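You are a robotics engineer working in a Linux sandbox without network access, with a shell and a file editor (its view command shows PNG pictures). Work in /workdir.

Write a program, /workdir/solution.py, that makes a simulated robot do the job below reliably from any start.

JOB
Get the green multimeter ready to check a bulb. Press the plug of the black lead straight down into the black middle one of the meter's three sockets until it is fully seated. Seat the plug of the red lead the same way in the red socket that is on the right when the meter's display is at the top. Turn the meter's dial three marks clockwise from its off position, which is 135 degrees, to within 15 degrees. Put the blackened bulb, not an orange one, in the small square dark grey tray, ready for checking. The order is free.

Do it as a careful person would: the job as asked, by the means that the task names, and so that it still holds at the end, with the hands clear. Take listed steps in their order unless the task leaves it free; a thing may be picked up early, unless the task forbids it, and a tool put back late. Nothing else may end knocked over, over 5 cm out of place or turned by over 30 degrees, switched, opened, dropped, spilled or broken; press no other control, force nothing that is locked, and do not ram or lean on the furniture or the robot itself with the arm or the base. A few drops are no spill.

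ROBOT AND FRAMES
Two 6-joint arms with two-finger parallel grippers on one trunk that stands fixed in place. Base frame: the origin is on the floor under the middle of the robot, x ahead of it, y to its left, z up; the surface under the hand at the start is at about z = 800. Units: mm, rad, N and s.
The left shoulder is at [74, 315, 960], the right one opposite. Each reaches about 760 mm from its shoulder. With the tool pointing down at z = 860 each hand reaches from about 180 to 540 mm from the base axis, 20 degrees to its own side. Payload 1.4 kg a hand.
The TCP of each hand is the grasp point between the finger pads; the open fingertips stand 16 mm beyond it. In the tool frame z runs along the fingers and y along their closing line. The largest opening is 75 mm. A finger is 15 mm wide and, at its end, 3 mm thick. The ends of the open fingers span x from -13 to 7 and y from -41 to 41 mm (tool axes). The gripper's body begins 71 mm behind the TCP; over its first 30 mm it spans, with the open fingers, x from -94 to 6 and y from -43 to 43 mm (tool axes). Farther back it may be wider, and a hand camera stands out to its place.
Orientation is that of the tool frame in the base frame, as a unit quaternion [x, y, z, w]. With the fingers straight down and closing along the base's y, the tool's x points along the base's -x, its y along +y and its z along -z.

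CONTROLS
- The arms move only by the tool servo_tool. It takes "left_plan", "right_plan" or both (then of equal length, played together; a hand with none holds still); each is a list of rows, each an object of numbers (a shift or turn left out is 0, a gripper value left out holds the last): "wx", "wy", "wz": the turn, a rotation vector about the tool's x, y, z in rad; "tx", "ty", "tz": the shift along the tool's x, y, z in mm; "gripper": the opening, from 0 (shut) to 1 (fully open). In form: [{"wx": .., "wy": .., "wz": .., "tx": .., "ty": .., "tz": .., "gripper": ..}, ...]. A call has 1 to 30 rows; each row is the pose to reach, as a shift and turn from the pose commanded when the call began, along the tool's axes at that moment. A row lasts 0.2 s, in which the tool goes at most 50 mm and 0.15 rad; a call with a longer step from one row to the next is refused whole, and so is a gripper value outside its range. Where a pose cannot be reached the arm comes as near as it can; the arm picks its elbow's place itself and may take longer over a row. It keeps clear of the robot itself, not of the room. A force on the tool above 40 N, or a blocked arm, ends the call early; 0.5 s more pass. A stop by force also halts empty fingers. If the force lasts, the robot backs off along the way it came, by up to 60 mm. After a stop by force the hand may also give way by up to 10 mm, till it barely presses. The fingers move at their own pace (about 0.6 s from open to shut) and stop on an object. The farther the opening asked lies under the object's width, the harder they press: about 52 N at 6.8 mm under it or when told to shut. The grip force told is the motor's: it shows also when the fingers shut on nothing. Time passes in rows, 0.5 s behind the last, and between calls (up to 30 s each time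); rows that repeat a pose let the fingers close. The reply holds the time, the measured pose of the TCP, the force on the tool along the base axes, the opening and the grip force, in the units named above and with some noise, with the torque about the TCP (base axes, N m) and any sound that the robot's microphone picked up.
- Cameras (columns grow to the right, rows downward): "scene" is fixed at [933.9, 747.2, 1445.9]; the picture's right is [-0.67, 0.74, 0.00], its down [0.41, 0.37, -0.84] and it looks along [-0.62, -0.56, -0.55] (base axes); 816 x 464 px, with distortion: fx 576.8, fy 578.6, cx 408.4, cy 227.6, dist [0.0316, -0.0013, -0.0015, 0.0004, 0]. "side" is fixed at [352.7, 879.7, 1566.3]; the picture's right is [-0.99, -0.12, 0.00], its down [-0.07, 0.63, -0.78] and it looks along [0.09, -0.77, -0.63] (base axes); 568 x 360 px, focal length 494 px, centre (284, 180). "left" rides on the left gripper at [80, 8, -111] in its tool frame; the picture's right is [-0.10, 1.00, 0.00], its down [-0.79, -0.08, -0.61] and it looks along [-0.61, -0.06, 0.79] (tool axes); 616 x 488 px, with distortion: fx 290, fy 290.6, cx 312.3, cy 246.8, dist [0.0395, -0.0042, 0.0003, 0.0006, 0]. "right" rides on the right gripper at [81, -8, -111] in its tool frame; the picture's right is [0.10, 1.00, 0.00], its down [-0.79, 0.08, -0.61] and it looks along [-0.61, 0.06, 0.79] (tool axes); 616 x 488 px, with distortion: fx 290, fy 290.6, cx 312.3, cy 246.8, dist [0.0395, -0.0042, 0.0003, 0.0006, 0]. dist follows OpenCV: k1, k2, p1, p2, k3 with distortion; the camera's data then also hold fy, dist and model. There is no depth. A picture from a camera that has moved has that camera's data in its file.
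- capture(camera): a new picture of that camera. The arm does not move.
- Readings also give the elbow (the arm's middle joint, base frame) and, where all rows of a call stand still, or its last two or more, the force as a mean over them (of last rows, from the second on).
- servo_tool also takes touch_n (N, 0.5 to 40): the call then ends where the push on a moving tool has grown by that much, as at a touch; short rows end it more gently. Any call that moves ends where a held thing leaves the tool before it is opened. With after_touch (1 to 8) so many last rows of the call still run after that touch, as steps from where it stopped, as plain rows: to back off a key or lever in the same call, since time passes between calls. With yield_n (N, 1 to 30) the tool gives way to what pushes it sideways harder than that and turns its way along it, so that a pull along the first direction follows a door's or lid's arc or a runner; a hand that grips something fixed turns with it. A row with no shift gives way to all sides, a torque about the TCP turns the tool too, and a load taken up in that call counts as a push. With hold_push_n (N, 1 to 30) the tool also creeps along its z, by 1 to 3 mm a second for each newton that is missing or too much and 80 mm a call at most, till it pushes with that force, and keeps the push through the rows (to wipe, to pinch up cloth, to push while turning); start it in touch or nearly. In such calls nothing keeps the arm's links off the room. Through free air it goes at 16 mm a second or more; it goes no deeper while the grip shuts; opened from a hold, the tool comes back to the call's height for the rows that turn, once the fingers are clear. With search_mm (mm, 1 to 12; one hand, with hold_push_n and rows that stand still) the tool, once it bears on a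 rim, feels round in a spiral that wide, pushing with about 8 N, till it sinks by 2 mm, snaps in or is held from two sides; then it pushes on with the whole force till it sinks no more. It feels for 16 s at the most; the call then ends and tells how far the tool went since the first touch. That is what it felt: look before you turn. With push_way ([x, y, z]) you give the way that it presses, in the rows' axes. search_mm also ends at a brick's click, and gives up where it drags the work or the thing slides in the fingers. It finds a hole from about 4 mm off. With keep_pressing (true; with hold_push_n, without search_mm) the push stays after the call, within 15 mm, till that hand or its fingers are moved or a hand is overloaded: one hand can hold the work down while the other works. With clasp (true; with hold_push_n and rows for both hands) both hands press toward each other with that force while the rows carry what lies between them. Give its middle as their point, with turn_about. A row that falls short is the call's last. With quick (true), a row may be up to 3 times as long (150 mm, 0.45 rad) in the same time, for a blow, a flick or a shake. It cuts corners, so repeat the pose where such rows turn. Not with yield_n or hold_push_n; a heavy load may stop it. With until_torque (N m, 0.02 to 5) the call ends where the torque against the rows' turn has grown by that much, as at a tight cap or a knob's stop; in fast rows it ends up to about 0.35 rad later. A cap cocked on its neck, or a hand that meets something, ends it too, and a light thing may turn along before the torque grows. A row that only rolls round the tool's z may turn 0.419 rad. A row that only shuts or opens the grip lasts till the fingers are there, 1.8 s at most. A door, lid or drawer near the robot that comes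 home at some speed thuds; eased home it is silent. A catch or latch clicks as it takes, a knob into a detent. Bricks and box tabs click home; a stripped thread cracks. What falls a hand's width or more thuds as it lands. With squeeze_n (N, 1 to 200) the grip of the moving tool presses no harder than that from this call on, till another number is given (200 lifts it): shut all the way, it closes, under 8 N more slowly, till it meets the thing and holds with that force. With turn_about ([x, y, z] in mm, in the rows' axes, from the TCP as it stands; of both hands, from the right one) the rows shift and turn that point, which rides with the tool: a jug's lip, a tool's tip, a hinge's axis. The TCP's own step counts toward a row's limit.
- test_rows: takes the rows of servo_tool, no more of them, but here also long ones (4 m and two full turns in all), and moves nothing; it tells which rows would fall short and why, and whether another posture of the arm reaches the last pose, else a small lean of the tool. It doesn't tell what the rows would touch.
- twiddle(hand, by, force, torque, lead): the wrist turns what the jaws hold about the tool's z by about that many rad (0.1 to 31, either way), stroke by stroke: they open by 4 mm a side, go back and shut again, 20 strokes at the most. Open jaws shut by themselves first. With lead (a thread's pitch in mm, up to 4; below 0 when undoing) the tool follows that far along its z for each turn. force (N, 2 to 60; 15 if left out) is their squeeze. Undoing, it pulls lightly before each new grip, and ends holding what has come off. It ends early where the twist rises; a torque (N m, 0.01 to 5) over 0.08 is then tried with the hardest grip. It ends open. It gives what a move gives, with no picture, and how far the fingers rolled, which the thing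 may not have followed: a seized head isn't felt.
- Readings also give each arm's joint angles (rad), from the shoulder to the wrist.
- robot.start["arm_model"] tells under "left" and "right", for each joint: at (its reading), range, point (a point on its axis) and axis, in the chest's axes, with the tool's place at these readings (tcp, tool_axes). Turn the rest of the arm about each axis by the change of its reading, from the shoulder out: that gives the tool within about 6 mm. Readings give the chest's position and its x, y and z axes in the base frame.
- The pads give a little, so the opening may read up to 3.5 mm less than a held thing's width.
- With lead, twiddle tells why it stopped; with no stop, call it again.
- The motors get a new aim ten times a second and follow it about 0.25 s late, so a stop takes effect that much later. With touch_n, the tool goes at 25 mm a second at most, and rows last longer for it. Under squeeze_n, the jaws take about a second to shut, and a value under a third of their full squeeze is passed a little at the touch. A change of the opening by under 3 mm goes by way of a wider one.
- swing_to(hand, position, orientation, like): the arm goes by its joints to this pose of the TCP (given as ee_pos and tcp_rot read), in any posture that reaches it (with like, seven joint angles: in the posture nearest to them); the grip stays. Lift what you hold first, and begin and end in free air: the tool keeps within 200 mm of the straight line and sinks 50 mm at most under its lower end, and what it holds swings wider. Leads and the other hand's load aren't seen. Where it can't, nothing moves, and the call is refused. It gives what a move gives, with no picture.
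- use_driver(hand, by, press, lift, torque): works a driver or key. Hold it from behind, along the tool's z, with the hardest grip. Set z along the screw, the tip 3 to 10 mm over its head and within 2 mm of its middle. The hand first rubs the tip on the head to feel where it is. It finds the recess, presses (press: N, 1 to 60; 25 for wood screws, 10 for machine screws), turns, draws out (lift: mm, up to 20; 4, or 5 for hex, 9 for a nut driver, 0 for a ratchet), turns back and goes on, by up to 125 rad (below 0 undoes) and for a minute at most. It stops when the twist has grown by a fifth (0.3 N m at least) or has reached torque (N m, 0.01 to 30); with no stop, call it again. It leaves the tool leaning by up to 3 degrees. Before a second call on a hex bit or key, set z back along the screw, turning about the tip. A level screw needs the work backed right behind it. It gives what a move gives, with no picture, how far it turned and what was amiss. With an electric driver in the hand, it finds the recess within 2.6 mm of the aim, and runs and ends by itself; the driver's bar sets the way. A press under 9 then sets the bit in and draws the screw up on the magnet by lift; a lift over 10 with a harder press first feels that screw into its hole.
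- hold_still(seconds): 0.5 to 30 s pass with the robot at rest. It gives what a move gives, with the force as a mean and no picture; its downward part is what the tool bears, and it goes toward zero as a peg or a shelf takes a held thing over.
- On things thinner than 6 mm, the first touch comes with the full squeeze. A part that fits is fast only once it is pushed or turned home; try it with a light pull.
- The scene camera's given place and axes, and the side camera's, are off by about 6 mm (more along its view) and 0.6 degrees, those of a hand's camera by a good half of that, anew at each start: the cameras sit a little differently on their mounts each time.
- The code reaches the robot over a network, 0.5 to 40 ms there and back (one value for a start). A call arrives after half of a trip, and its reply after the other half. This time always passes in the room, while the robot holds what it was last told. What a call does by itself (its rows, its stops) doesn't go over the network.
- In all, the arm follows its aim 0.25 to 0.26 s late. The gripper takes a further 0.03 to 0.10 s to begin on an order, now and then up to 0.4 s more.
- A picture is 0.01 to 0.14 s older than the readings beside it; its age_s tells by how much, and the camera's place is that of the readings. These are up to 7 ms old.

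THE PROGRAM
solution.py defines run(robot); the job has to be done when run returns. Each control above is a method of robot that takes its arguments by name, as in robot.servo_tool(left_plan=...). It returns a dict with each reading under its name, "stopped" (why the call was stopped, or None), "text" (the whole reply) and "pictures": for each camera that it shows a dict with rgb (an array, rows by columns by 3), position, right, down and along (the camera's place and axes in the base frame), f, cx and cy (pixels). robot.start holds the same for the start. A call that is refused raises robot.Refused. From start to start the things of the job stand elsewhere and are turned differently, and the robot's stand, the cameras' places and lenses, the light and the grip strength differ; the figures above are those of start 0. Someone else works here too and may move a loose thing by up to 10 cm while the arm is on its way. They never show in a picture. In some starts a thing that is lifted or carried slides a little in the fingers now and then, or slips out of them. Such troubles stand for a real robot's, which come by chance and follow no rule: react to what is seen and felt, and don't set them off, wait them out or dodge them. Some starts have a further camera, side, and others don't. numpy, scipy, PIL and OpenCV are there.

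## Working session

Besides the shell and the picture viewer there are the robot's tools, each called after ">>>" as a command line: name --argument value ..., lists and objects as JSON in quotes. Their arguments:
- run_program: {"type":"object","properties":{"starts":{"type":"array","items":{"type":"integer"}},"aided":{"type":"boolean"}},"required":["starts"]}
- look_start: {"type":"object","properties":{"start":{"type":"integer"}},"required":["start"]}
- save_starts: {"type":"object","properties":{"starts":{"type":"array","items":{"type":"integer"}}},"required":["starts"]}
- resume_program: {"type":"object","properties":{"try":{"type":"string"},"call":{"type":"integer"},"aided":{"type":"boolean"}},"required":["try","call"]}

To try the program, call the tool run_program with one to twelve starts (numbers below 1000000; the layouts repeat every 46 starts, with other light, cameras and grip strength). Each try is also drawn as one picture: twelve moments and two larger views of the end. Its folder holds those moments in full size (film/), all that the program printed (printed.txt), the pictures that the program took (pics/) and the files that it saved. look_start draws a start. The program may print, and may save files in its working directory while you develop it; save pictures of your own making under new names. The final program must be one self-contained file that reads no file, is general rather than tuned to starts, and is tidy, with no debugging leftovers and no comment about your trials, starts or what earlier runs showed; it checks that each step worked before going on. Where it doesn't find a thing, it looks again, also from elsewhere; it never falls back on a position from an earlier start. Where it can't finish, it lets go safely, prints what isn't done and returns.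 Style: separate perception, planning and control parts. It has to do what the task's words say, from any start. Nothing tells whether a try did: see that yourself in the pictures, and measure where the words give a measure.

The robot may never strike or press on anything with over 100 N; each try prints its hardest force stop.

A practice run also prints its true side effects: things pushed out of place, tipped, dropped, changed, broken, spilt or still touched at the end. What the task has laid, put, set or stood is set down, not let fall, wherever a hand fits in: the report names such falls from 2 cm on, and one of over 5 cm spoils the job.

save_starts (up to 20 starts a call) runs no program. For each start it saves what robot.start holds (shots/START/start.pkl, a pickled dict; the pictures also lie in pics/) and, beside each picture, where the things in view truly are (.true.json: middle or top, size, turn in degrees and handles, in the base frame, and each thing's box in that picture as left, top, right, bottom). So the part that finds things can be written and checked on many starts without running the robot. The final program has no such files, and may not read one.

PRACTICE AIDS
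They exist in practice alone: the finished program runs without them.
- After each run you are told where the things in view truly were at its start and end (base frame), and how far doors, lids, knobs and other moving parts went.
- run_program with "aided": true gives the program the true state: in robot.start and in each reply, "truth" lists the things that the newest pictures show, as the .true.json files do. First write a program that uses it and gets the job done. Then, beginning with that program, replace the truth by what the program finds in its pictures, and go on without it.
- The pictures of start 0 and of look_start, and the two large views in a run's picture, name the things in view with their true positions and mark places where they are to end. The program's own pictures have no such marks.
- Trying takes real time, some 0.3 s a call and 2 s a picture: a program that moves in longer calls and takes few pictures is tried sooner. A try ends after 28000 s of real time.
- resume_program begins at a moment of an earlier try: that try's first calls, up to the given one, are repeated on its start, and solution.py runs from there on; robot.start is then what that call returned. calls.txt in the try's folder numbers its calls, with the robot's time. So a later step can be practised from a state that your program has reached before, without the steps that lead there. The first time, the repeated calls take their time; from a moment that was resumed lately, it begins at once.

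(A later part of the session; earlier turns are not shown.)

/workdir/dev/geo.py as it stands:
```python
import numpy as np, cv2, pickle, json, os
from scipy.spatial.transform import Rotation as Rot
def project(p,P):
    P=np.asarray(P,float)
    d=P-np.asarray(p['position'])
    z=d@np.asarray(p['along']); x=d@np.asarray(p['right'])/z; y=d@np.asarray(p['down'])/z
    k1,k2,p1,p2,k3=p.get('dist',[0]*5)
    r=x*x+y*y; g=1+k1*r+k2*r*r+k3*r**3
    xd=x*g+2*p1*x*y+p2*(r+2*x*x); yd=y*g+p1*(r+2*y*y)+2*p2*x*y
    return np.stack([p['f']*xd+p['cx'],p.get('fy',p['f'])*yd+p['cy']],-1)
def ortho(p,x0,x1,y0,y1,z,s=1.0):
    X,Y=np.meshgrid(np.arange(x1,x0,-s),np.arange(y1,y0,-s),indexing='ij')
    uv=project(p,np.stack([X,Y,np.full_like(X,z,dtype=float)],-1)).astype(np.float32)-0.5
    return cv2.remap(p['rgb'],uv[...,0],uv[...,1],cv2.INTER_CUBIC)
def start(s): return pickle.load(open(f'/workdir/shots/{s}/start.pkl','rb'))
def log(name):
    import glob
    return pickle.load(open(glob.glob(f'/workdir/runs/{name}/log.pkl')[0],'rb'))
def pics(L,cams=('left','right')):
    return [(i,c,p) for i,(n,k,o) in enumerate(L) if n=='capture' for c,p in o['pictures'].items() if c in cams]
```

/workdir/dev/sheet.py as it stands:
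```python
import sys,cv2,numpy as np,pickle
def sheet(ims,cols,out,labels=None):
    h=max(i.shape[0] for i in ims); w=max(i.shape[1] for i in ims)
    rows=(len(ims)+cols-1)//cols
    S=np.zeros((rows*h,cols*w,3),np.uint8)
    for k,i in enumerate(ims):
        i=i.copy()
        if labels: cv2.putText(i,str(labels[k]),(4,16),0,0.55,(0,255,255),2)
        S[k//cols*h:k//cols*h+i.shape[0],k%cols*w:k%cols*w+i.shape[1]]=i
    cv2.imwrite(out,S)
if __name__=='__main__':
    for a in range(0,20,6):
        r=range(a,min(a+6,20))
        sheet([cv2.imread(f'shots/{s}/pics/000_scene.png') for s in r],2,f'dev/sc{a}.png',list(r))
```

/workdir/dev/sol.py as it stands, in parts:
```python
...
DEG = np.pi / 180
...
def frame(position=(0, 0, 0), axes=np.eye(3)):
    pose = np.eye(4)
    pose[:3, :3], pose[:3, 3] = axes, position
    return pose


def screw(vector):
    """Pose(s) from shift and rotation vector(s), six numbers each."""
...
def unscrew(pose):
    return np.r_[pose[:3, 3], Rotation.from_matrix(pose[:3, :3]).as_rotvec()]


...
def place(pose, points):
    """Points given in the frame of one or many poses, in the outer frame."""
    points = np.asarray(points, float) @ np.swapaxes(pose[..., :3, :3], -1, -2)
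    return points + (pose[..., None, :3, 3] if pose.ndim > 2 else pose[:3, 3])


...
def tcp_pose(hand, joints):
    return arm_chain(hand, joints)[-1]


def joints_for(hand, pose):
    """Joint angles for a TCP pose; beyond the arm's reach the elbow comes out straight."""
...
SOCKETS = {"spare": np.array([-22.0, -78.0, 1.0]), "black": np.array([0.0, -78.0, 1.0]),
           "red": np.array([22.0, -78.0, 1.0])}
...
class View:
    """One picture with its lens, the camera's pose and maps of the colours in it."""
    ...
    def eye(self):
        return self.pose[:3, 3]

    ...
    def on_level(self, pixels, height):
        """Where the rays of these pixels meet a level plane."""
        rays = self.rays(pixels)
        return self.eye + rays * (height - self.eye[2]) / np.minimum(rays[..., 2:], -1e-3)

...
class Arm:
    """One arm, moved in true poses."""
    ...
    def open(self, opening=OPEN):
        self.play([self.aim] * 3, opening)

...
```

View /workdir/runs/008_start16/film.png

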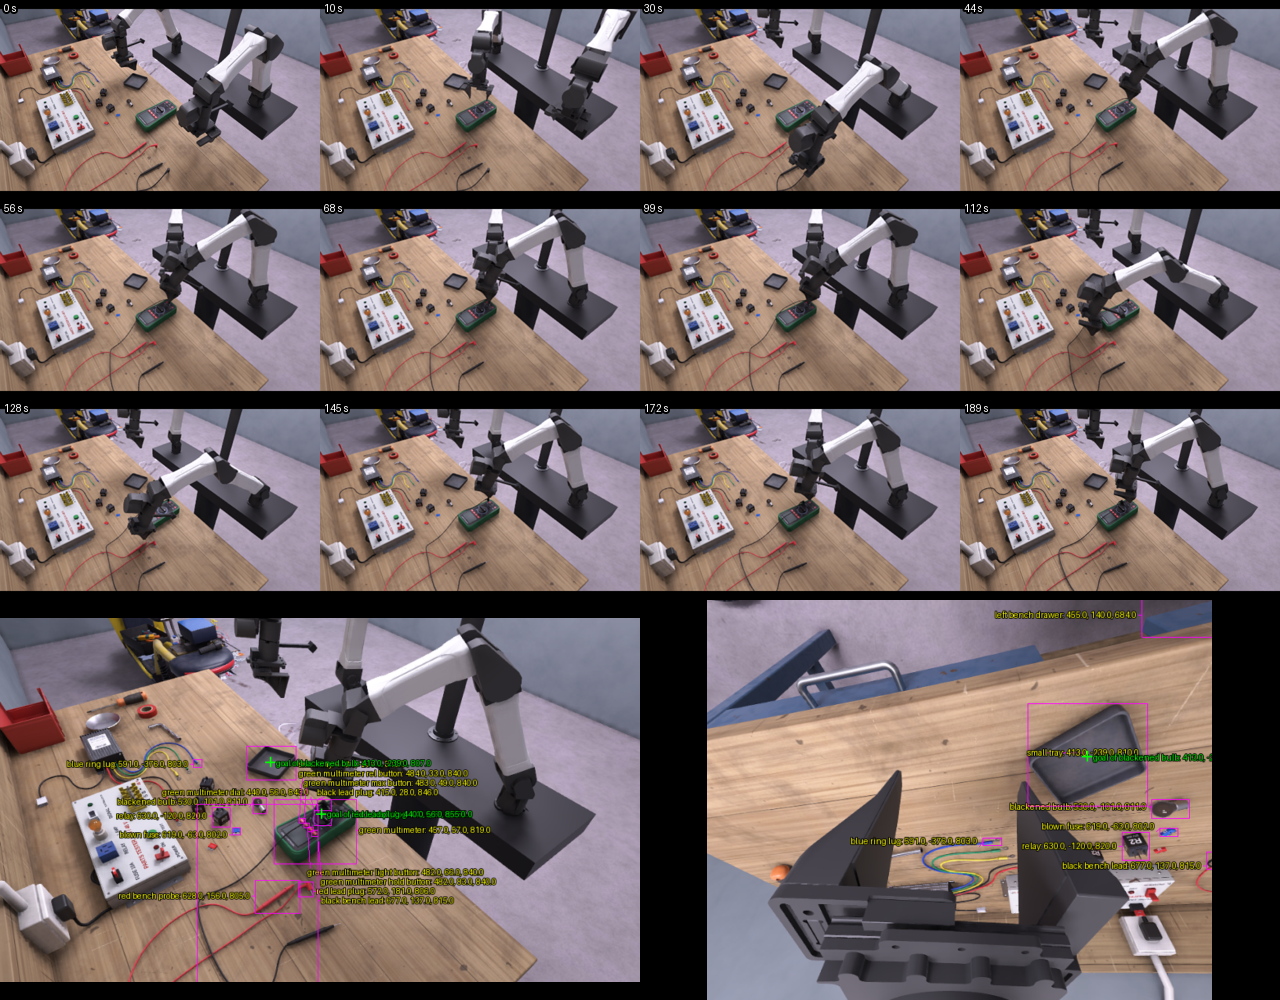

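```bash
cd /workdir/dev; cat > show.py <<'E'
import sys
from geo import *
from sheet import sheet
def show(name,idx,out='a.png',cols=3,crop=None,z=1):
    L=log(name); ims=[];lab=[]
    for i in idx:
        for c,p in L[i][2]['pictures'].items():
            im=np.asarray(p['rgb'])[...,::-1]
            if crop: im=im[crop[1]:crop[3],crop[0]:crop[2]]
            if z!=1: im=cv2.resize(im,None,fx=z,fy=z,interpolation=cv2.INTER_CUBIC)
            ims.append(im); lab.append(f'{i} {c}')
    sheet(ims,cols,out,lab)
if __name__=='__main__':
    show(sys.argv[1],[int(a) for a in sys.argv[2].split(',')],cols=int(sys.argv[3]) if len(sys.argv)>3 else 3,crop=eval(sys.argv[4]) if len(sys.argv)>4 else None,z=float(sys.argv[5]) if len(sys.argv)>5 else 1)
E
python show.py 008_start16 17,21,23,25,31,32,37,38,44,45,48,49 3 "(170,100,450,320)" 2
```

```text
(no output)
```

View /workdir/dev/a.png

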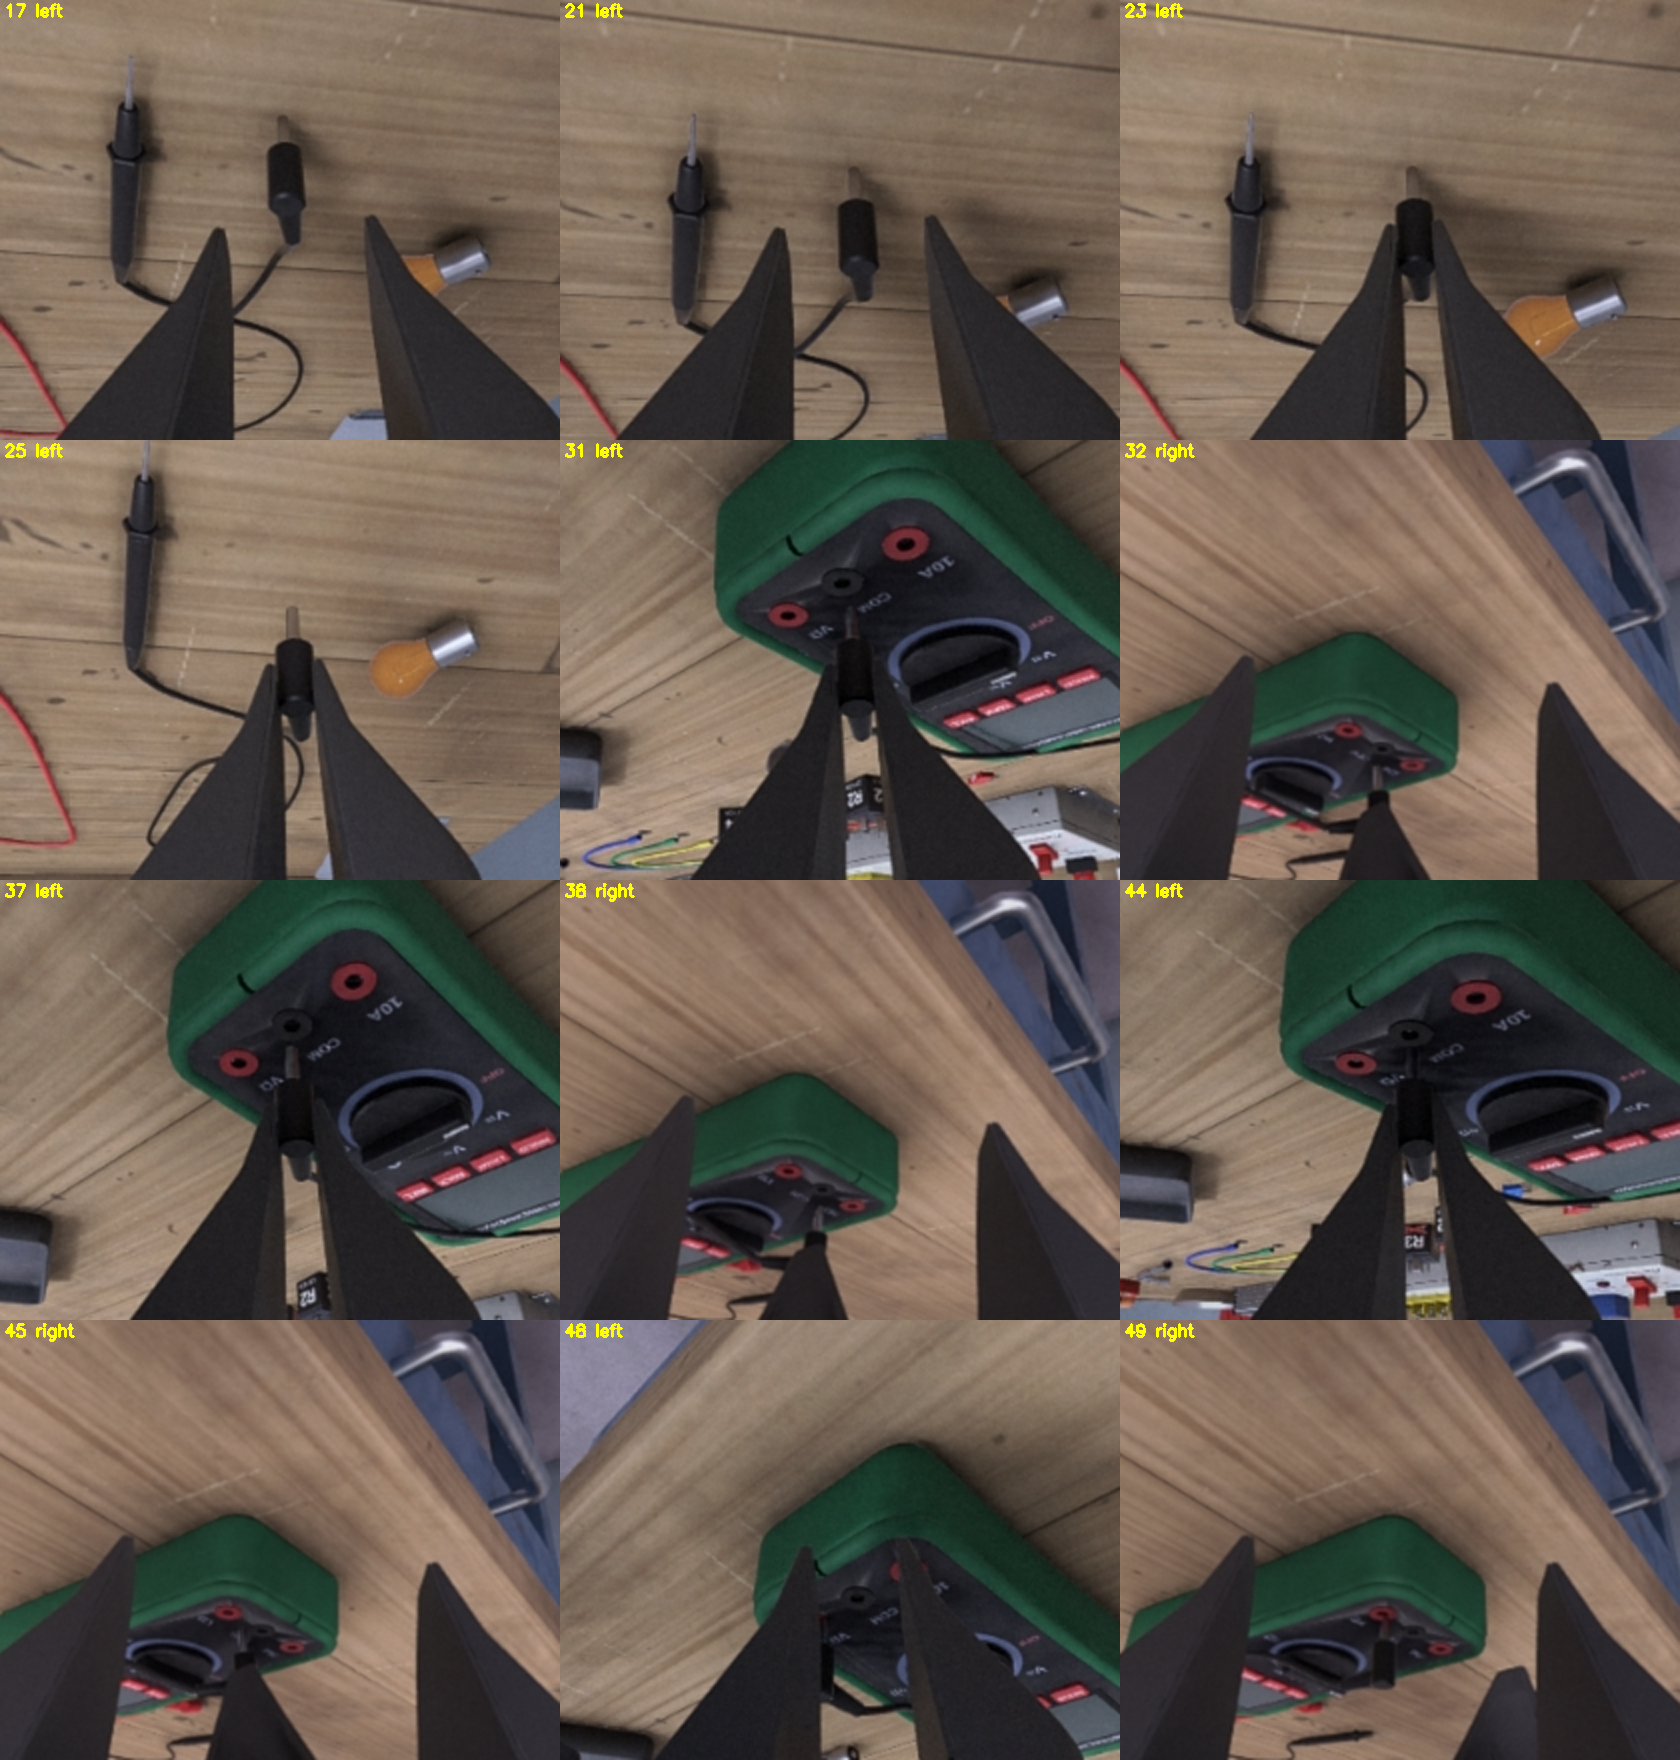

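```bash
cd /workdir/dev; cat > t.py <<'E'
from sol import *
from geo import *
np.set_printoptions(suppress=True,precision=1,linewidth=200)
L=log('008_start16')
for i in range(25,48):
    n,k,o=L[i]
    if n=='servo_tool':
        T=frame(o['left_ee_pos'],Rotation.from_quat(o['left_tcp_rot']).as_matrix())
        print(i,list(k)[0],len(list(k.values())[0]),round(o['clock'],1),T[:3,3],joints_for('left',T)/DEG,np.array(o['left_contact_force']),np.array(o['left_moment'])*10)
    elif 'dbg' in o:
        d=o['dbg']; print(i,'cap',list(o['pictures']),'tool',d['tool'][:3,3],'sock',place(d['meter'],SOCKETS['black']),'plug',(d['plug'][:3,3],d['plug'][:3,2]*57) if 'plug' in d else '')
E
python t.py
```

```text
25 cap ['left'] tool [594.1 309.9 887.3] sock [392.   52.4 839. ] plug 
26 left_plan 18 44.0 [385.5  60.6 892.1] [-35.5  16.3 108.   27.7   1.1  -3. ] [ 2.4 -2.  -0.5] [0.5 0.2 0.3]
27 left_plan 13 47.1 [384.6  59.8 880. ] [-35.8  16.6 110.8  23.7   1.   -2.9] [0.  0.3 0.3] [-0.3  0.4 -0.4]
28 left_plan 12 50.0 [383.7  58.9 879. ] [-35.8  17.  110.5  24.1   1.3  -2.8] [ 1.   0.9 -0.4] [-0.2  0.4  0.2]
29 left_plan 12 53.0 [383.6  58.6 880.5] [-35.8  16.8 110.4  24.3   1.5  -2.8] [-1.9  1.8  0.2] [-0.1  0.8 -0.7]
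30 right_plan 13 56.2 [383.6  58.8 880.6] [-35.8  16.7 110.5  24.2   1.4  -2.8] [ 1.2 -0.1 -0.4] [-0.1  0.5 -0.1]
31 cap ['left'] tool [387.1  58.4 881.6] sock [391.1  53.1 839. ] plug 
32 cap ['right'] tool [312.1 -32.  886.3] sock [391.5  52.9 839. ] plug (array([395.1,  53.1, 844.9]), array([-7.6,  4.8, 56.3]))
33 left_plan 13 59.7 [384.6  55.3 882.6] [-35.8  23.9  97.8  38.5   2.4  -2.3] [ 0.  -0.2 -0.3] [ 0.   0.  -0.1]
34 left_plan 12 62.6 [385.4  55.9 883.8] [-35.6  24.1  97.3  39.1   2.5  -2.4] [ 0.4 -1.3 -0.5] [ 0.1  0.2 -0.3]
35 left_plan 12 65.5 [383.6  56.4 883. ] [-35.8  23.8  97.8  38.9   2.1  -2.8] [-1.7  1.  -0.6] [-0.2  0.   0.4]
36 left_plan 12 68.4 [385.8  55.3 883.2] [-35.7  24.2  97.3  38.9   2.4  -2.2] [ 1.2 -0.7 -0.7] [ 0.1 -0.4  0. ]
37 cap ['left'] tool [389.6  54.2 883.4] sock [391.5  52.9 839. ] plug 
38 cap ['right'] tool [312.  -32.3 886.1] sock [391.6  52.8 839. ] plug (array([392.7,  52.6, 845.8]), array([-1.5, -2.3, 56.9]))
39 left_plan 12 71.7 [385.1  57.2 881.3] [-34.2  23.9  98.3  38.1   6.3  -0.1] [-3.5  1.4 -0.7] [-0.2 -0.4  0.4]
40 left_plan 12 74.6 [385.9  57.7 880.6] [-34.2  24.3  97.8  38.5   6.1   0.2] [ 0.5 -0.6 -1.1] [-0.1  0.2  0. ]
41 left_plan 12 77.6 [387.2  56.4 881. ] [-34.2  24.3  97.8  38.1   6.2   0.2] [ 1.8 -1.3 -0.3] [0.2 0.  0.2]
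42 left_plan 12 80.5 [384.8  57.9 880.1] [-34.1  24.2  98.2  38.4   6.3  -0.1] [-1.5 -0.1 -1.5] [-0.1 -0.5 -0.1]
43 left_plan 10 98.6 [387.   57.1 869.2] [-33.5  17.1 114.1  17.9   7.9   0.5] [-0.2  1.7  9.6] [-0.8 -1.  -0.8]
44 cap ['left'] tool [392.2  54.9 872.1] sock [391.7  52.6 839. ] plug 
45 cap ['right'] tool [311.9 -32.6 885.7] sock [391.7  52.6 839. ] plug (array([400.4,  46.3, 836. ]), array([-9.8,  9.7, 55.3]))
46 left_plan 3 100.2 [371.9  69.2 853.7] [-33.6  17.8 115.5  20.2   6.8   0.5] [-3.2  1.6  6.6] [ 0.2 -1.7 -0.2]
47 left_plan 5 101.7 [341.   92.6 873.1] [-33.8  17.3 108.8  39.4   5.7   0.5] [ 0.1  0.1 -3. ] [-0.4 -0.3 -0.2]
```

```bash
cd /workdir/dev; cat > t.py <<'E'
from sol import *
from geo import *
np.set_printoptions(suppress=True,precision=2,linewidth=200)
def jac(h,q):
    T=tcp_pose(h,q); J=[]
    for d in np.eye(6)*1e-6:
        U=tcp_pose(h,q+d); J.append(np.r_[(U[:3,3]-T[:3,3])/1000,Rotation.from_matrix(U[:3,:3]@T[:3,:3].T).as_rotvec()]/1e-6)
    return np.array(J).T
def meas(o,h): return frame(o[h+'_ee_pos'],Rotation.from_quat(o[h+'_tcp_rot']).as_matrix())
for name,last in(('008_start16',42),('005_start2',999),('005_start10',999),('004_start3',999)):
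  L=log(name); h='left'
  C=meas(L[0][2],h); D=[];Tq=[]
  for i,(n,k,o) in enumerate(L[:last+1]):
    if n=='servo_tool' and h+'_plan' in k:
        if o['stopped'] or 'out of reach' in o['text']: break
        r=k[h+'_plan'][-1]; C=C@screw([r.get(a,0) for a in Arm.ROW_KEYS])
        q=joints_for(h,meas(o,h)); D.append(joints_for(h,C)-q); Tq.append(-jac(h,q).T@np.r_[o[h+'_contact_force'],o[h+'_moment']])
  D=np.array(D);Tq=np.array(Tq); print(name,len(D))
  for j in range(6):
    p=np.polyfit(D[:,j],Tq[:,j],1); print('  ',j,p,'res',round((Tq[:,j]-np.polyval(p,D[:,j])).std(),3),'sd',round(D[:,j].std()*1e3,1),'mean',round(D[:,j].mean()*1e3,1))
print(L[5][2]['left_ee_pos'],L[5][2]['left_tcp_rot'],L[5][2]['left_moment']) if 'left_ee_pos' in L[5][2] else print(L[0][2]['left_ee_pos'],L[0][2]['left_tcp_rot'],L[0][2]['left_moment'])
L=log('008_start16');o=L[43][2];q=joints_for(h,meas(o,h));print(-jac(h,q).T@np.r_[o[h+'_contact_force'],o[h+'_moment']]); print(o['text'][:1500])
E
python t.py
```

```text
008_start16 24
   0 [-2.44 -0.02] res 0.248 sd 1.7 mean 0.6
   1 [-41.17  -0.42] res 0.813 sd 5.9 mean -3.1
   2 [80.79  0.18] res 1.35 sd 5.6 mean -4.0
   3 [115.5  -0.1] res 1.068 sd 4.7 mean 1.0
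   4 [5.86 0.  ] res 0.081 sd 3.0 mean 0.2
   5 [ 4.13 -0.  ] res 0.045 sd 2.3 mean 0.2
005_start2 13
   0 [62.34 -0.06] res 0.265 sd 2.5 mean 2.0
   1 [-25.28  -0.14] res 0.387 sd 13.4 mean -4.2
   2 [64.6   0.19] res 0.88 sd 14.0 mean 1.3
   3 [-68.3  -0. ] res 0.831 sd 9.1 mean -2.9
   4 [12.62 -0.04] res 0.087 sd 6.7 mean -0.4
   5 [-3.11  0.04] res 0.076 sd 5.7 mean 0.2
005_start10 11
   0 [52.55 -0.06] res 0.254 sd 3.2 mean 1.4
   1 [-29.74   0.07] res 0.862 sd 12.3 mean -3.9
   2 [114.57   0.85] res 1.225 sd 10.4 mean -1.6
   3 [-13.34   0.52] res 1.514 sd 7.1 mean -1.6
   4 [ 1.44 -0.01] res 0.101 sd 5.0 mean -0.6
   5 [-10.27  -0.04] res 0.053 sd 4.2 mean -2.2
004_start3 1
   0 [-10.9    0.05] res 0.0 sd 0.0 mean -4.2
   1 [45.19 -0.43] res 0.0 sd 0.0 mean -9.6
   2 [38.68 -0.76] res 0.0 sd 0.0 mean -19.6
   3 [-28.87  -0.38] res 0.0 sd 0.0 mean 13.2
   4 [-493.78   -0.05] res 0.0 sd 0.0 mean 0.1
   5 [-19.49   0.04] res 0.0 sd 0.0 mean -2.1
[398.4, 302.9, 885.4] [-0.001, 1.0, 0.003, 0.004] [0.02, 0.01, 0.02]
[-0.43  3.74  2.72  0.7  -0.03 -0.08]
clock: 98.6
left_ee_pos: [387.0, 57.1, 869.2]
left_tcp_rot: [0.298, 0.914, -0.139, 0.237]
left_contact_force: [-0.2, 1.7, 9.6]
left_mean force: [0.38, 0.04, 9.24]
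left_moment: [-0.08, -0.1, -0.08]
left_gripper_width: 8.8
left_finger_force: 51.0
left_joint angles: [0.585, 0.297, 0.0, 1.991, 0.311, 1.435, -0.007]
left_elbow: [141.0, 246.1, 1211.9]
right_ee_pos: [308.3, -30.1, 886.9]
right_tcp_rot: [-0.385, 0.897, 0.101, 0.194]
right_contact_force: [-0.6, -1.0, 0.4]
right_mean force: [-0.49, -0.35, 0.53]
right_moment: [-0.03, 0.02, -0.04]
right_gripper_width: 75.0
right_finger_force: 0.1
right_joint angles: [0.812, 0.194, 0.0, 2.009, 0.501, 1.539, 0.007]
right_elbow: [109.1, -248.9, 1218.9]
left joints allow a turn about the tool's z of: [0.873, -2.094]
the left tool went since the first touch: [0.6, 0.4, -1.4]
chest position: [-0.2, -0.0, 960.1]
chest axes: [[1.0, 0.0, 0.0002], [0.0, 1.0, 0.0], [-0.0002, 0.0, 1.0]]/workdir/dev/t.py:20: RankWarning: Polyfit may be poorly conditioned
  p=np.polyfit(D[:,j],Tq[:,j],1); print('  ',j,p,'res',round((Tq[:,j]-np.polyval(p,D[:,j])).std(),3),'sd',round(D[:,j].std()*1e3,1),'mean',round(D[:,j].mean()*1e3,1))
/workdir/dev/t.py:20: RankWarning: Polyfit may be poorly conditioned
  p=np.polyfit(D[:,j],Tq[:,j],1); print('  ',j,p,'res',round((Tq[:,j]-np.polyval(p,D[:,j])).std(),3),'sd',round(D[:,j].std()*1e3,1),'mean',round(D[:,j].mean()*1e3,1))
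/workdir/dev/t.py:20: RankWarning: Polyfit may be poorly conditioned
  p=np.polyfit(D[:,j],Tq[:,j],1); print('  ',j,p,'res',round((Tq[:,j]-np.polyval(p,D[:,j])).std(),3),'sd',round(D[:,j].std()*1e3,1),'mean',round(D[:,j].mean()*1e3,1))
/workdir/dev/t.py:20: RankWarning: Polyfit may be poorly conditioned
  p=np.polyfit(D[:,j],Tq[:,j],1); print('  ',j,p,'res',round((Tq[:,j]-np.polyval(p,D[:,j])).std(),3),'sd',round(D[:,j].std()*1e3,1),'mean',round(D[:,j].mean()*1e3,1))
/workdir/dev/t.py:20: RankWarning: Polyfit may be poorly conditioned
  p=np.polyfit(D[:,j],Tq[:,j],1); print('  ',j,p,'res',round((Tq[:,j]-np.polyval(p,D[:,j])).std(),3),'sd',round(D[:,j].std()*1e3,1),'mean',round(D[:,j].mean()*1e3,1))
/workdir/dev/t.py:20: RankWarning: Polyfit may be poorly conditioned
  p=np.polyfit(D[:,j],Tq[:,j],1); print('  ',j,p,'res',round((Tq[:,j]-np.polyval(p,D[:,j])).std(),3),'sd',round(D[:,j].std()*1e3,1),'mean',round(D[:,j].mean()*1e3,1))
```

```bash
cd /workdir/dev; cat >> geo.py <<'E'
def meas(o,h):
    T=np.eye(4); T[:3,3]=o[h+'_ee_pos']; T[:3,:3]=Rot.from_quat(o[h+'_tcp_rot']).as_matrix(); return T
E
cat > t.py <<'E'
from sol import *
from geo import *
np.set_printoptions(suppress=True,precision=2,linewidth=200)
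def jac(h,q):
    T=tcp_pose(h,q); J=[]
    for d in np.eye(6)*1e-6:
        U=tcp_pose(h,q+d); J.append(np.r_[(U[:3,3]-T[:3,3])/1000,Rotation.from_matrix(U[:3,:3]@T[:3,:3].T).as_rotvec()]/1e-6)
    return np.array(J).T
L=log('008_start16');h='left'
row=lambda i:screw([L[i][1]['left_plan'][-1].get(a,0) for a in Arm.ROW_KEYS])
for a,b,c in((43,46,47),(85,88,89)):
  C=meas(L[c][2],h)@inv(row(c))@inv(row(b)); o=L[a][2]; q=joints_for(h,meas(o,h))
  print(unscrew(inv(meas(L[a-1][2],h))@C), C[:3,3]-meas(L[a-1][2],h)[:3,3]); print((joints_for(h,C)-q)*1e3,-jac(h,q).T@np.r_[o[h+'_mean force'],o[h+'_moment']])
C=meas(L[0][2],h)
for i,(n,k,o) in enumerate(L[:43]):
    if n=='servo_tool' and h+'_plan' in k:
        C=C@row(i); q=joints_for(h,meas(o,h)); print(i,((joints_for(h,C)-q)*1e3).round(),np.array(o[h+'_contact_force']),np.array(o[h+'_moment']),-jac(h,q).T@np.r_[o[h+'_contact_force'],o[h+'_moment']])
E
python t.py
```

```text
[61.85  7.51 35.5   0.    0.01  0.  ] [-36.52  28.94 -54.51]
[ -0.02  62.76  52.5   96.64 -19.77   4.93] [-0.03  3.73  3.09  0.98 -0.18 -0.05]
[21.16  3.97 48.81 -0.    0.01 -0.  ] [-10.61  -1.54 -52.26]
[ -3.    54.38  38.51 -16.39  -7.4    2.71] [-0.39  3.14  1.68 -0.14 -0.02  0.02]
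1 [  3.  -9. -10.   3.   2.   1.] [ 0.5  0.7 -2.4] [-0.03 -0.02 -0.01] [-0.22 -0.72 -0.33  0.25  0.08 -0.04]
2 [ 5. -9.  3. -1.  6.  1.] [5.9 0.9 2.6] [0.05 0.03 0.11] [ 0.15  0.58  2.2   1.43 -0.1   0.13]
9 [-0.  7.  5. -9. -3. -0.] [-11.1   6.5  -2.9] [-0.03 -0.07 -0.01] [ 0.07 -1.6  -3.04 -3.06 -0.01 -0.01]
11 [  3. -16.   5.   5.   6.  -2.] [ 9.6 -0.7  3.3] [ 0.05 -0.01 -0.03] [-0.02  1.53  2.7   2.33  0.03 -0.03]
13 [ 2.  4. -6.  4. -5. -6.] [ 9.4 -0.2  0.5] [ 0.02  0.1  -0.01] [ 0.22  0.8   1.86  2.19 -0.05  0.02]
15 [ -2. -13.  -2.   9.  -6.  -2.] [10.3  0.3  1.2] [-0.03  0.03 -0.06] [ 0.06  1.46  2.9   2.49 -0.05  0.06]
16 [-0. -3. -5. -0. -4.  0.] [-3.8 -0.4 -2.1] [ 0.03 -0.04  0.02] [ 0.13 -1.43 -1.63 -0.98 -0.01 -0.02]
18 [-1. -2.  1. -5.  1. -2.] [-4.9  0.8 -1.6] [-0.02 -0.02  0.  ] [-0.49 -1.4  -1.86 -1.23  0.14 -0.08]
19 [ 0.  0. -7.  5.  1. -2.] [-3.1  0.4 -0.6] [ 0.01 -0.01  0.  ] [-0.25 -0.69 -1.06 -0.76  0.09 -0.06]
20 [-0. -1. -6.  1. -1.  1.] [-3.5  0.8 -0.4] [-0.02  0.    0.02] [-0.49 -0.64 -1.12 -0.85  0.14 -0.05]
22 [ 1. -1. -3. -1.  3.  1.] [-1.6  0.3 -0.2] [-0.04  0.02  0.02] [-0.2  -0.32 -0.54 -0.41  0.03  0.  ]
24 [  1. -14. -20.  12.  -1.  -0.] [-1.1  0.1 -4.3] [ 0.02 -0.07 -0.01] [-0.06 -2.2  -1.49 -0.41  0.03 -0.03]
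26 [ -4. -13.   6.  -8.   0.   4.] [ 2.4 -2.  -0.5] [0.05 0.02 0.03] [ 0.05 -0.03  0.8   0.64  0.01  0.03]
27 [ 0.  2. -6.  4.  4.  3.] [0.  0.3 0.3] [-0.03  0.04 -0.04] [-0.06  0.09  0.02 -0.03 -0.02 -0.02]
28 [ 1. -2. -4.  2.  3.  2.] [ 1.   0.9 -0.4] [-0.02  0.04  0.02] [-0.55 -0.15 -0.05  0.01  0.2  -0.02]
29 [ 1. -2. -2. -2.  1.  1.] [-1.9  1.8  0.2] [-0.01  0.08 -0.07] [-0.05 -0.19 -0.86 -0.65 -0.03 -0.05]
33 [ 2. -0. -8.  6.  0. -1.] [ 0.  -0.2 -0.3] [ 0.    0.   -0.01] [ 0.07 -0.11 -0.05  0.02 -0.03 -0.  ]
34 [ 0. -2. -3.  0. -2. -1.] [ 0.4 -1.3 -0.5] [ 0.01  0.02 -0.03] [ 0.36 -0.13  0.18  0.22 -0.14  0.01]
35 [ 2.  1. -9.  0.  2.  5.] [-1.7  1.  -0.6] [-0.02  0.    0.04] [ 0.05 -0.37 -0.78 -0.48 -0.03  0.05]
36 [ 0. -2. -3. -0. -1.  0.] [ 1.2 -0.7 -0.7] [ 0.01 -0.04  0.  ] [-0.07 -0.14  0.27  0.33  0.06 -0.02]
39 [  0.   3. -10.   3.  -2.   3.] [-3.5  1.4 -0.7] [-0.02 -0.04  0.04] [ 0.35 -0.52 -1.33 -0.87 -0.12  0.07]
40 [ 0. -0. -5. -2.  1. -0.] [ 0.5 -0.6 -1.1] [-0.01  0.02  0.  ] [ 0.07 -0.38 -0.08  0.13 -0.03  0.01]
41 [-0. -2. -2.  1.  1. -2.] [ 1.8 -1.3 -0.3] [0.02 0.   0.02] [-0.03  0.05  0.61  0.51  0.03  0.01]
42 [-1. -1. -6. -1. -1. -0.] [-1.5 -0.1 -1.5] [-0.01 -0.05 -0.01] [ 0.41 -0.62 -0.75 -0.29 -0.12  0.01]
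```

```bash
cd /workdir/dev; python show.py 008_start16 21,23,25,31,37,44 6 "(295,160,340,260)" 6
```

```text
(no output)
```

View /workdir/dev/a.png

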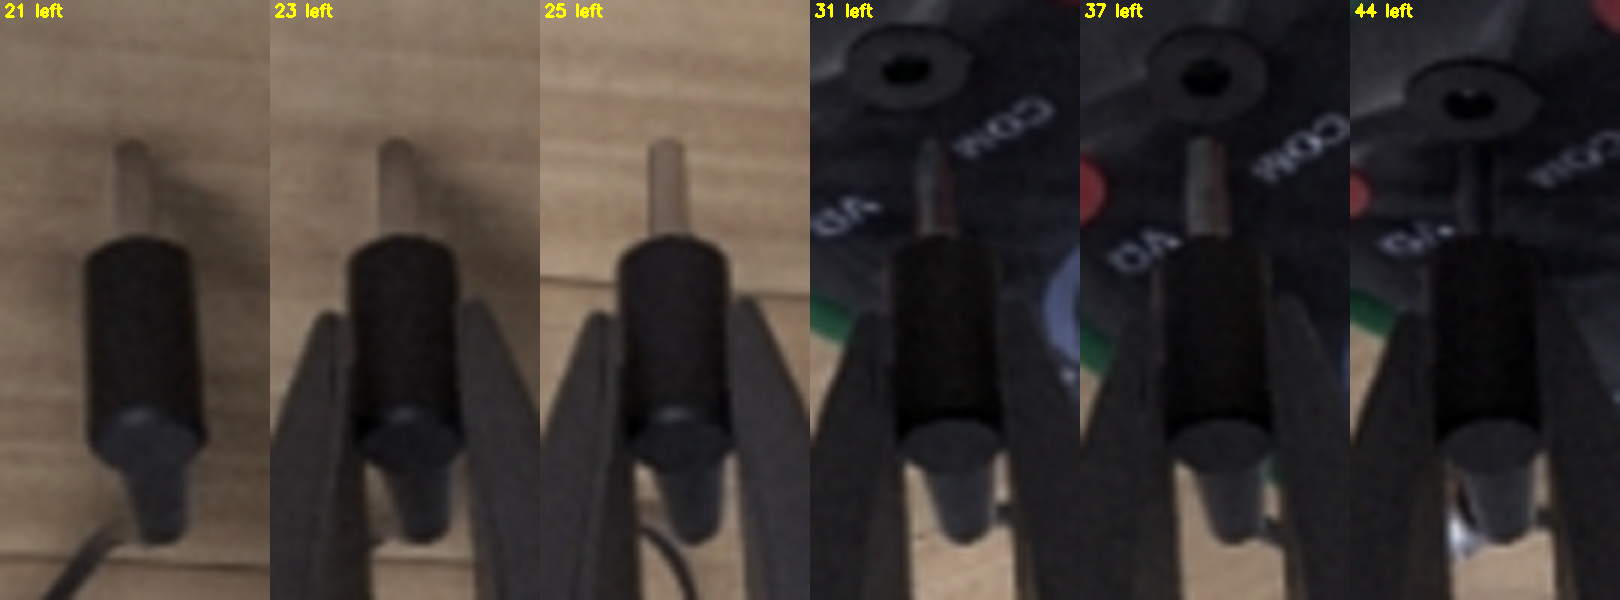

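```bash
cd /workdir/dev; cat > t.py <<'E'
from sol import *
from geo import *
np.set_printoptions(suppress=True,precision=2,linewidth=200)
L=log('008_start16')
def V(i):
    o=L[i][2]; c,p=list(o['pictures'].items())[0]; return View(p,o['dbg']['pose']),o['dbg']
px=np.array([[315.7,184.6]])
for i,z in((44,838),(23,800),(21,800)):
    v,d=V(i); t=v.on_level(px,z)[0]; print(i,t,place(inv(d['tool']),t))
for i in(32,38,45):
    v,d=V(i); H=inv(L[i-1][2]['dbg']['tool'])@d['plug']; print(i,H[:3,3],H[:3,2]/DEG)
for t in L[23][2].get('truth',[]):
    if 'plug' in t['name']: print(t)
E
python t.py
```

```text
44 [398.1  47.5 838. ] [10.76  0.25 33.72]
23 [603.39 312.78 800.  ] [ 8.78  0.11 37.81]
21 [603.16 312.61 800.  ] [ 8.87  0.12 37.63]
32 [ 9.75  0.14 36.67] [-20.07  -0.31 -53.66]
38 [10.1   0.79 36.4 ] [-20.31  -3.14 -53.48]
45 [ 9.72  0.92 36.76] [-18.52  -2.34 -54.17]
{'name': 'black lead plug', 'centre': [600.0, 315.0, 816.0], 'size': [10.0, 27.0, 32.0], 'yaw': 104.0, 'tilt': 0, 'foot_top_z': [800.0, 832.0]}
{'name': 'red lead plug', 'centre': [577.0, 196.0, 816.0], 'size': [10.0, 27.0, 32.0], 'yaw': 67.0, 'tilt': 1, 'foot_top_z': [800.0, 832.0]}
```

```bash
cd /workdir/dev; cat > t.py <<'E'
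from sol import *
from geo import *
import glob
np.set_printoptions(suppress=True,precision=2,linewidth=200)
T={}
for f in glob.glob('/workdir/shots/*/pics/*.true.json'):
    s=int(f.split('/')[3]); J=json.load(open(f)); J=J if isinstance(J,list) else J.get('things',J)
    for t in J:
        if 'plug' in t['name'] and 'lead' in t['name']: T[s,t['name'][0]]=t.get('tilt')
print(sorted(T.items()))
E
python t.py | tr -d "(') "; cat pba.py | head -50
```

```text
[2,b,1,2,r,2,3,b,3,3,r,4,10,b,0,10,r,8,11,b,2,11,r,10,13,b,2,13,r,9,16,b,0,16,r,1,17,b,3,17,r,3,18,b,3,18,r,3,22,b,4,22,r,9,26,b,7,26,r,2,30,b,2,30,r,4,34,b,5,34,r,2]
import sol,time; from sol import *
from geo import start,log,pics
from sheet import sheet
from scipy.optimize import least_squares
np.set_printoptions(suppress=True,linewidth=160,precision=2)
D=[];ims=[]
for nm in('004_start3','005_start2','005_start10'):
    L=log(nm); T={t['name']:t for t in L[0][2]['truth']}
    for i,c,p in pics(L,('left',)):
        v=View(p)
        for col in('red','black'):
            t0=time.time()
            R=[match_standing_plug(v,col,s) for s in thick_spots(v,col,825,5) if v.depth(s)<330]
            R.sort(key=lambda r:-r[1]); tr=T[col+' lead plug']; out=[]
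            for P,sc in R[:2]:
                f=fit_plug([v],col,P,[4,4,4,.1,.1,.3]); ok=norm(P[:2,3]-tr['centre'][:2])<35
                if sc>0.55: out.append('%s %.2f e%.2f yaw%4d d%d'%('OK' if ok else 'xx',sc,f.share,wrap(bearing(f.pose[:,0])-tr['yaw']*DEG)/DEG,v.depth(P[:3,3])))
                if ok and f.share>.6 and v.depth(P[:3,3])<200: D.append([v,col,f.pose,P])
            if out: print(nm[-2:],i,col,out,round(time.time()-t0,2))
def setp(x): sol.PIN_LENGTH,sol.TAIL_HEIGHT,sol.TAIL_RADII=x[0],x[1],(x[2],x[3]); sol.BARREL_RADIUS=x[4]
def cost(x):
    setp(x); tot=[]
    for d in D:
        v,col,P,P0=d
        f=fit_plug([v],col,P,[4,4,3,.1,.1,.3],(2,),P0); H=f.pose@frame(PLUG_HEAD)
        o=outline_of([(*plug_outline(place(inv(H),v.eye)),col)]); e=find_edges(v,H,o,2)
        m=((v.pixels(place(H,o.points))-e[0])*e[1]).sum(1); tot.append(np.log1p((np.where(e[2],m,2)/.4)**2).mean()+0.002*(f.pose[2,3]-800)**2/9)
    return np.mean(tot)
from scipy.optimize import minimize
x0=np.array([14,27.5,4,2.7,4.8]); r=minimize(cost,x0,method='Nelder-Mead',options=dict(maxfev=120,initial_simplex=np.vstack([x0,x0+np.diag([1,.7,.3,.3,.2])]))); print(len(D),r.x,r.fun,cost(x0)); setp(r.x)
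for v,col,P,P0 in D[:24]:
    H=fit_plug([v],col,P,[4,4,3,.1,.1,.3],(2,2),P0).pose@frame(PLUG_HEAD); c=v.pixels(H[:3,3]); im=cv2.resize(cv2.getRectSubPix(v.rgb,(80,80),tuple(c)),None,fx=3,fy=3,interpolation=cv2.INTER_CUBIC)[...,::-1].copy()
    for u in v.pixels(place(H,plug_outline(place(inv(H),v.eye))[0])): cv2.circle(im,tuple(np.rint((u-c+40)*3-.5).astype(int)),1,(0,255,0),-1)
    ims.append(im)
sheet(ims,6,'a.png')
```

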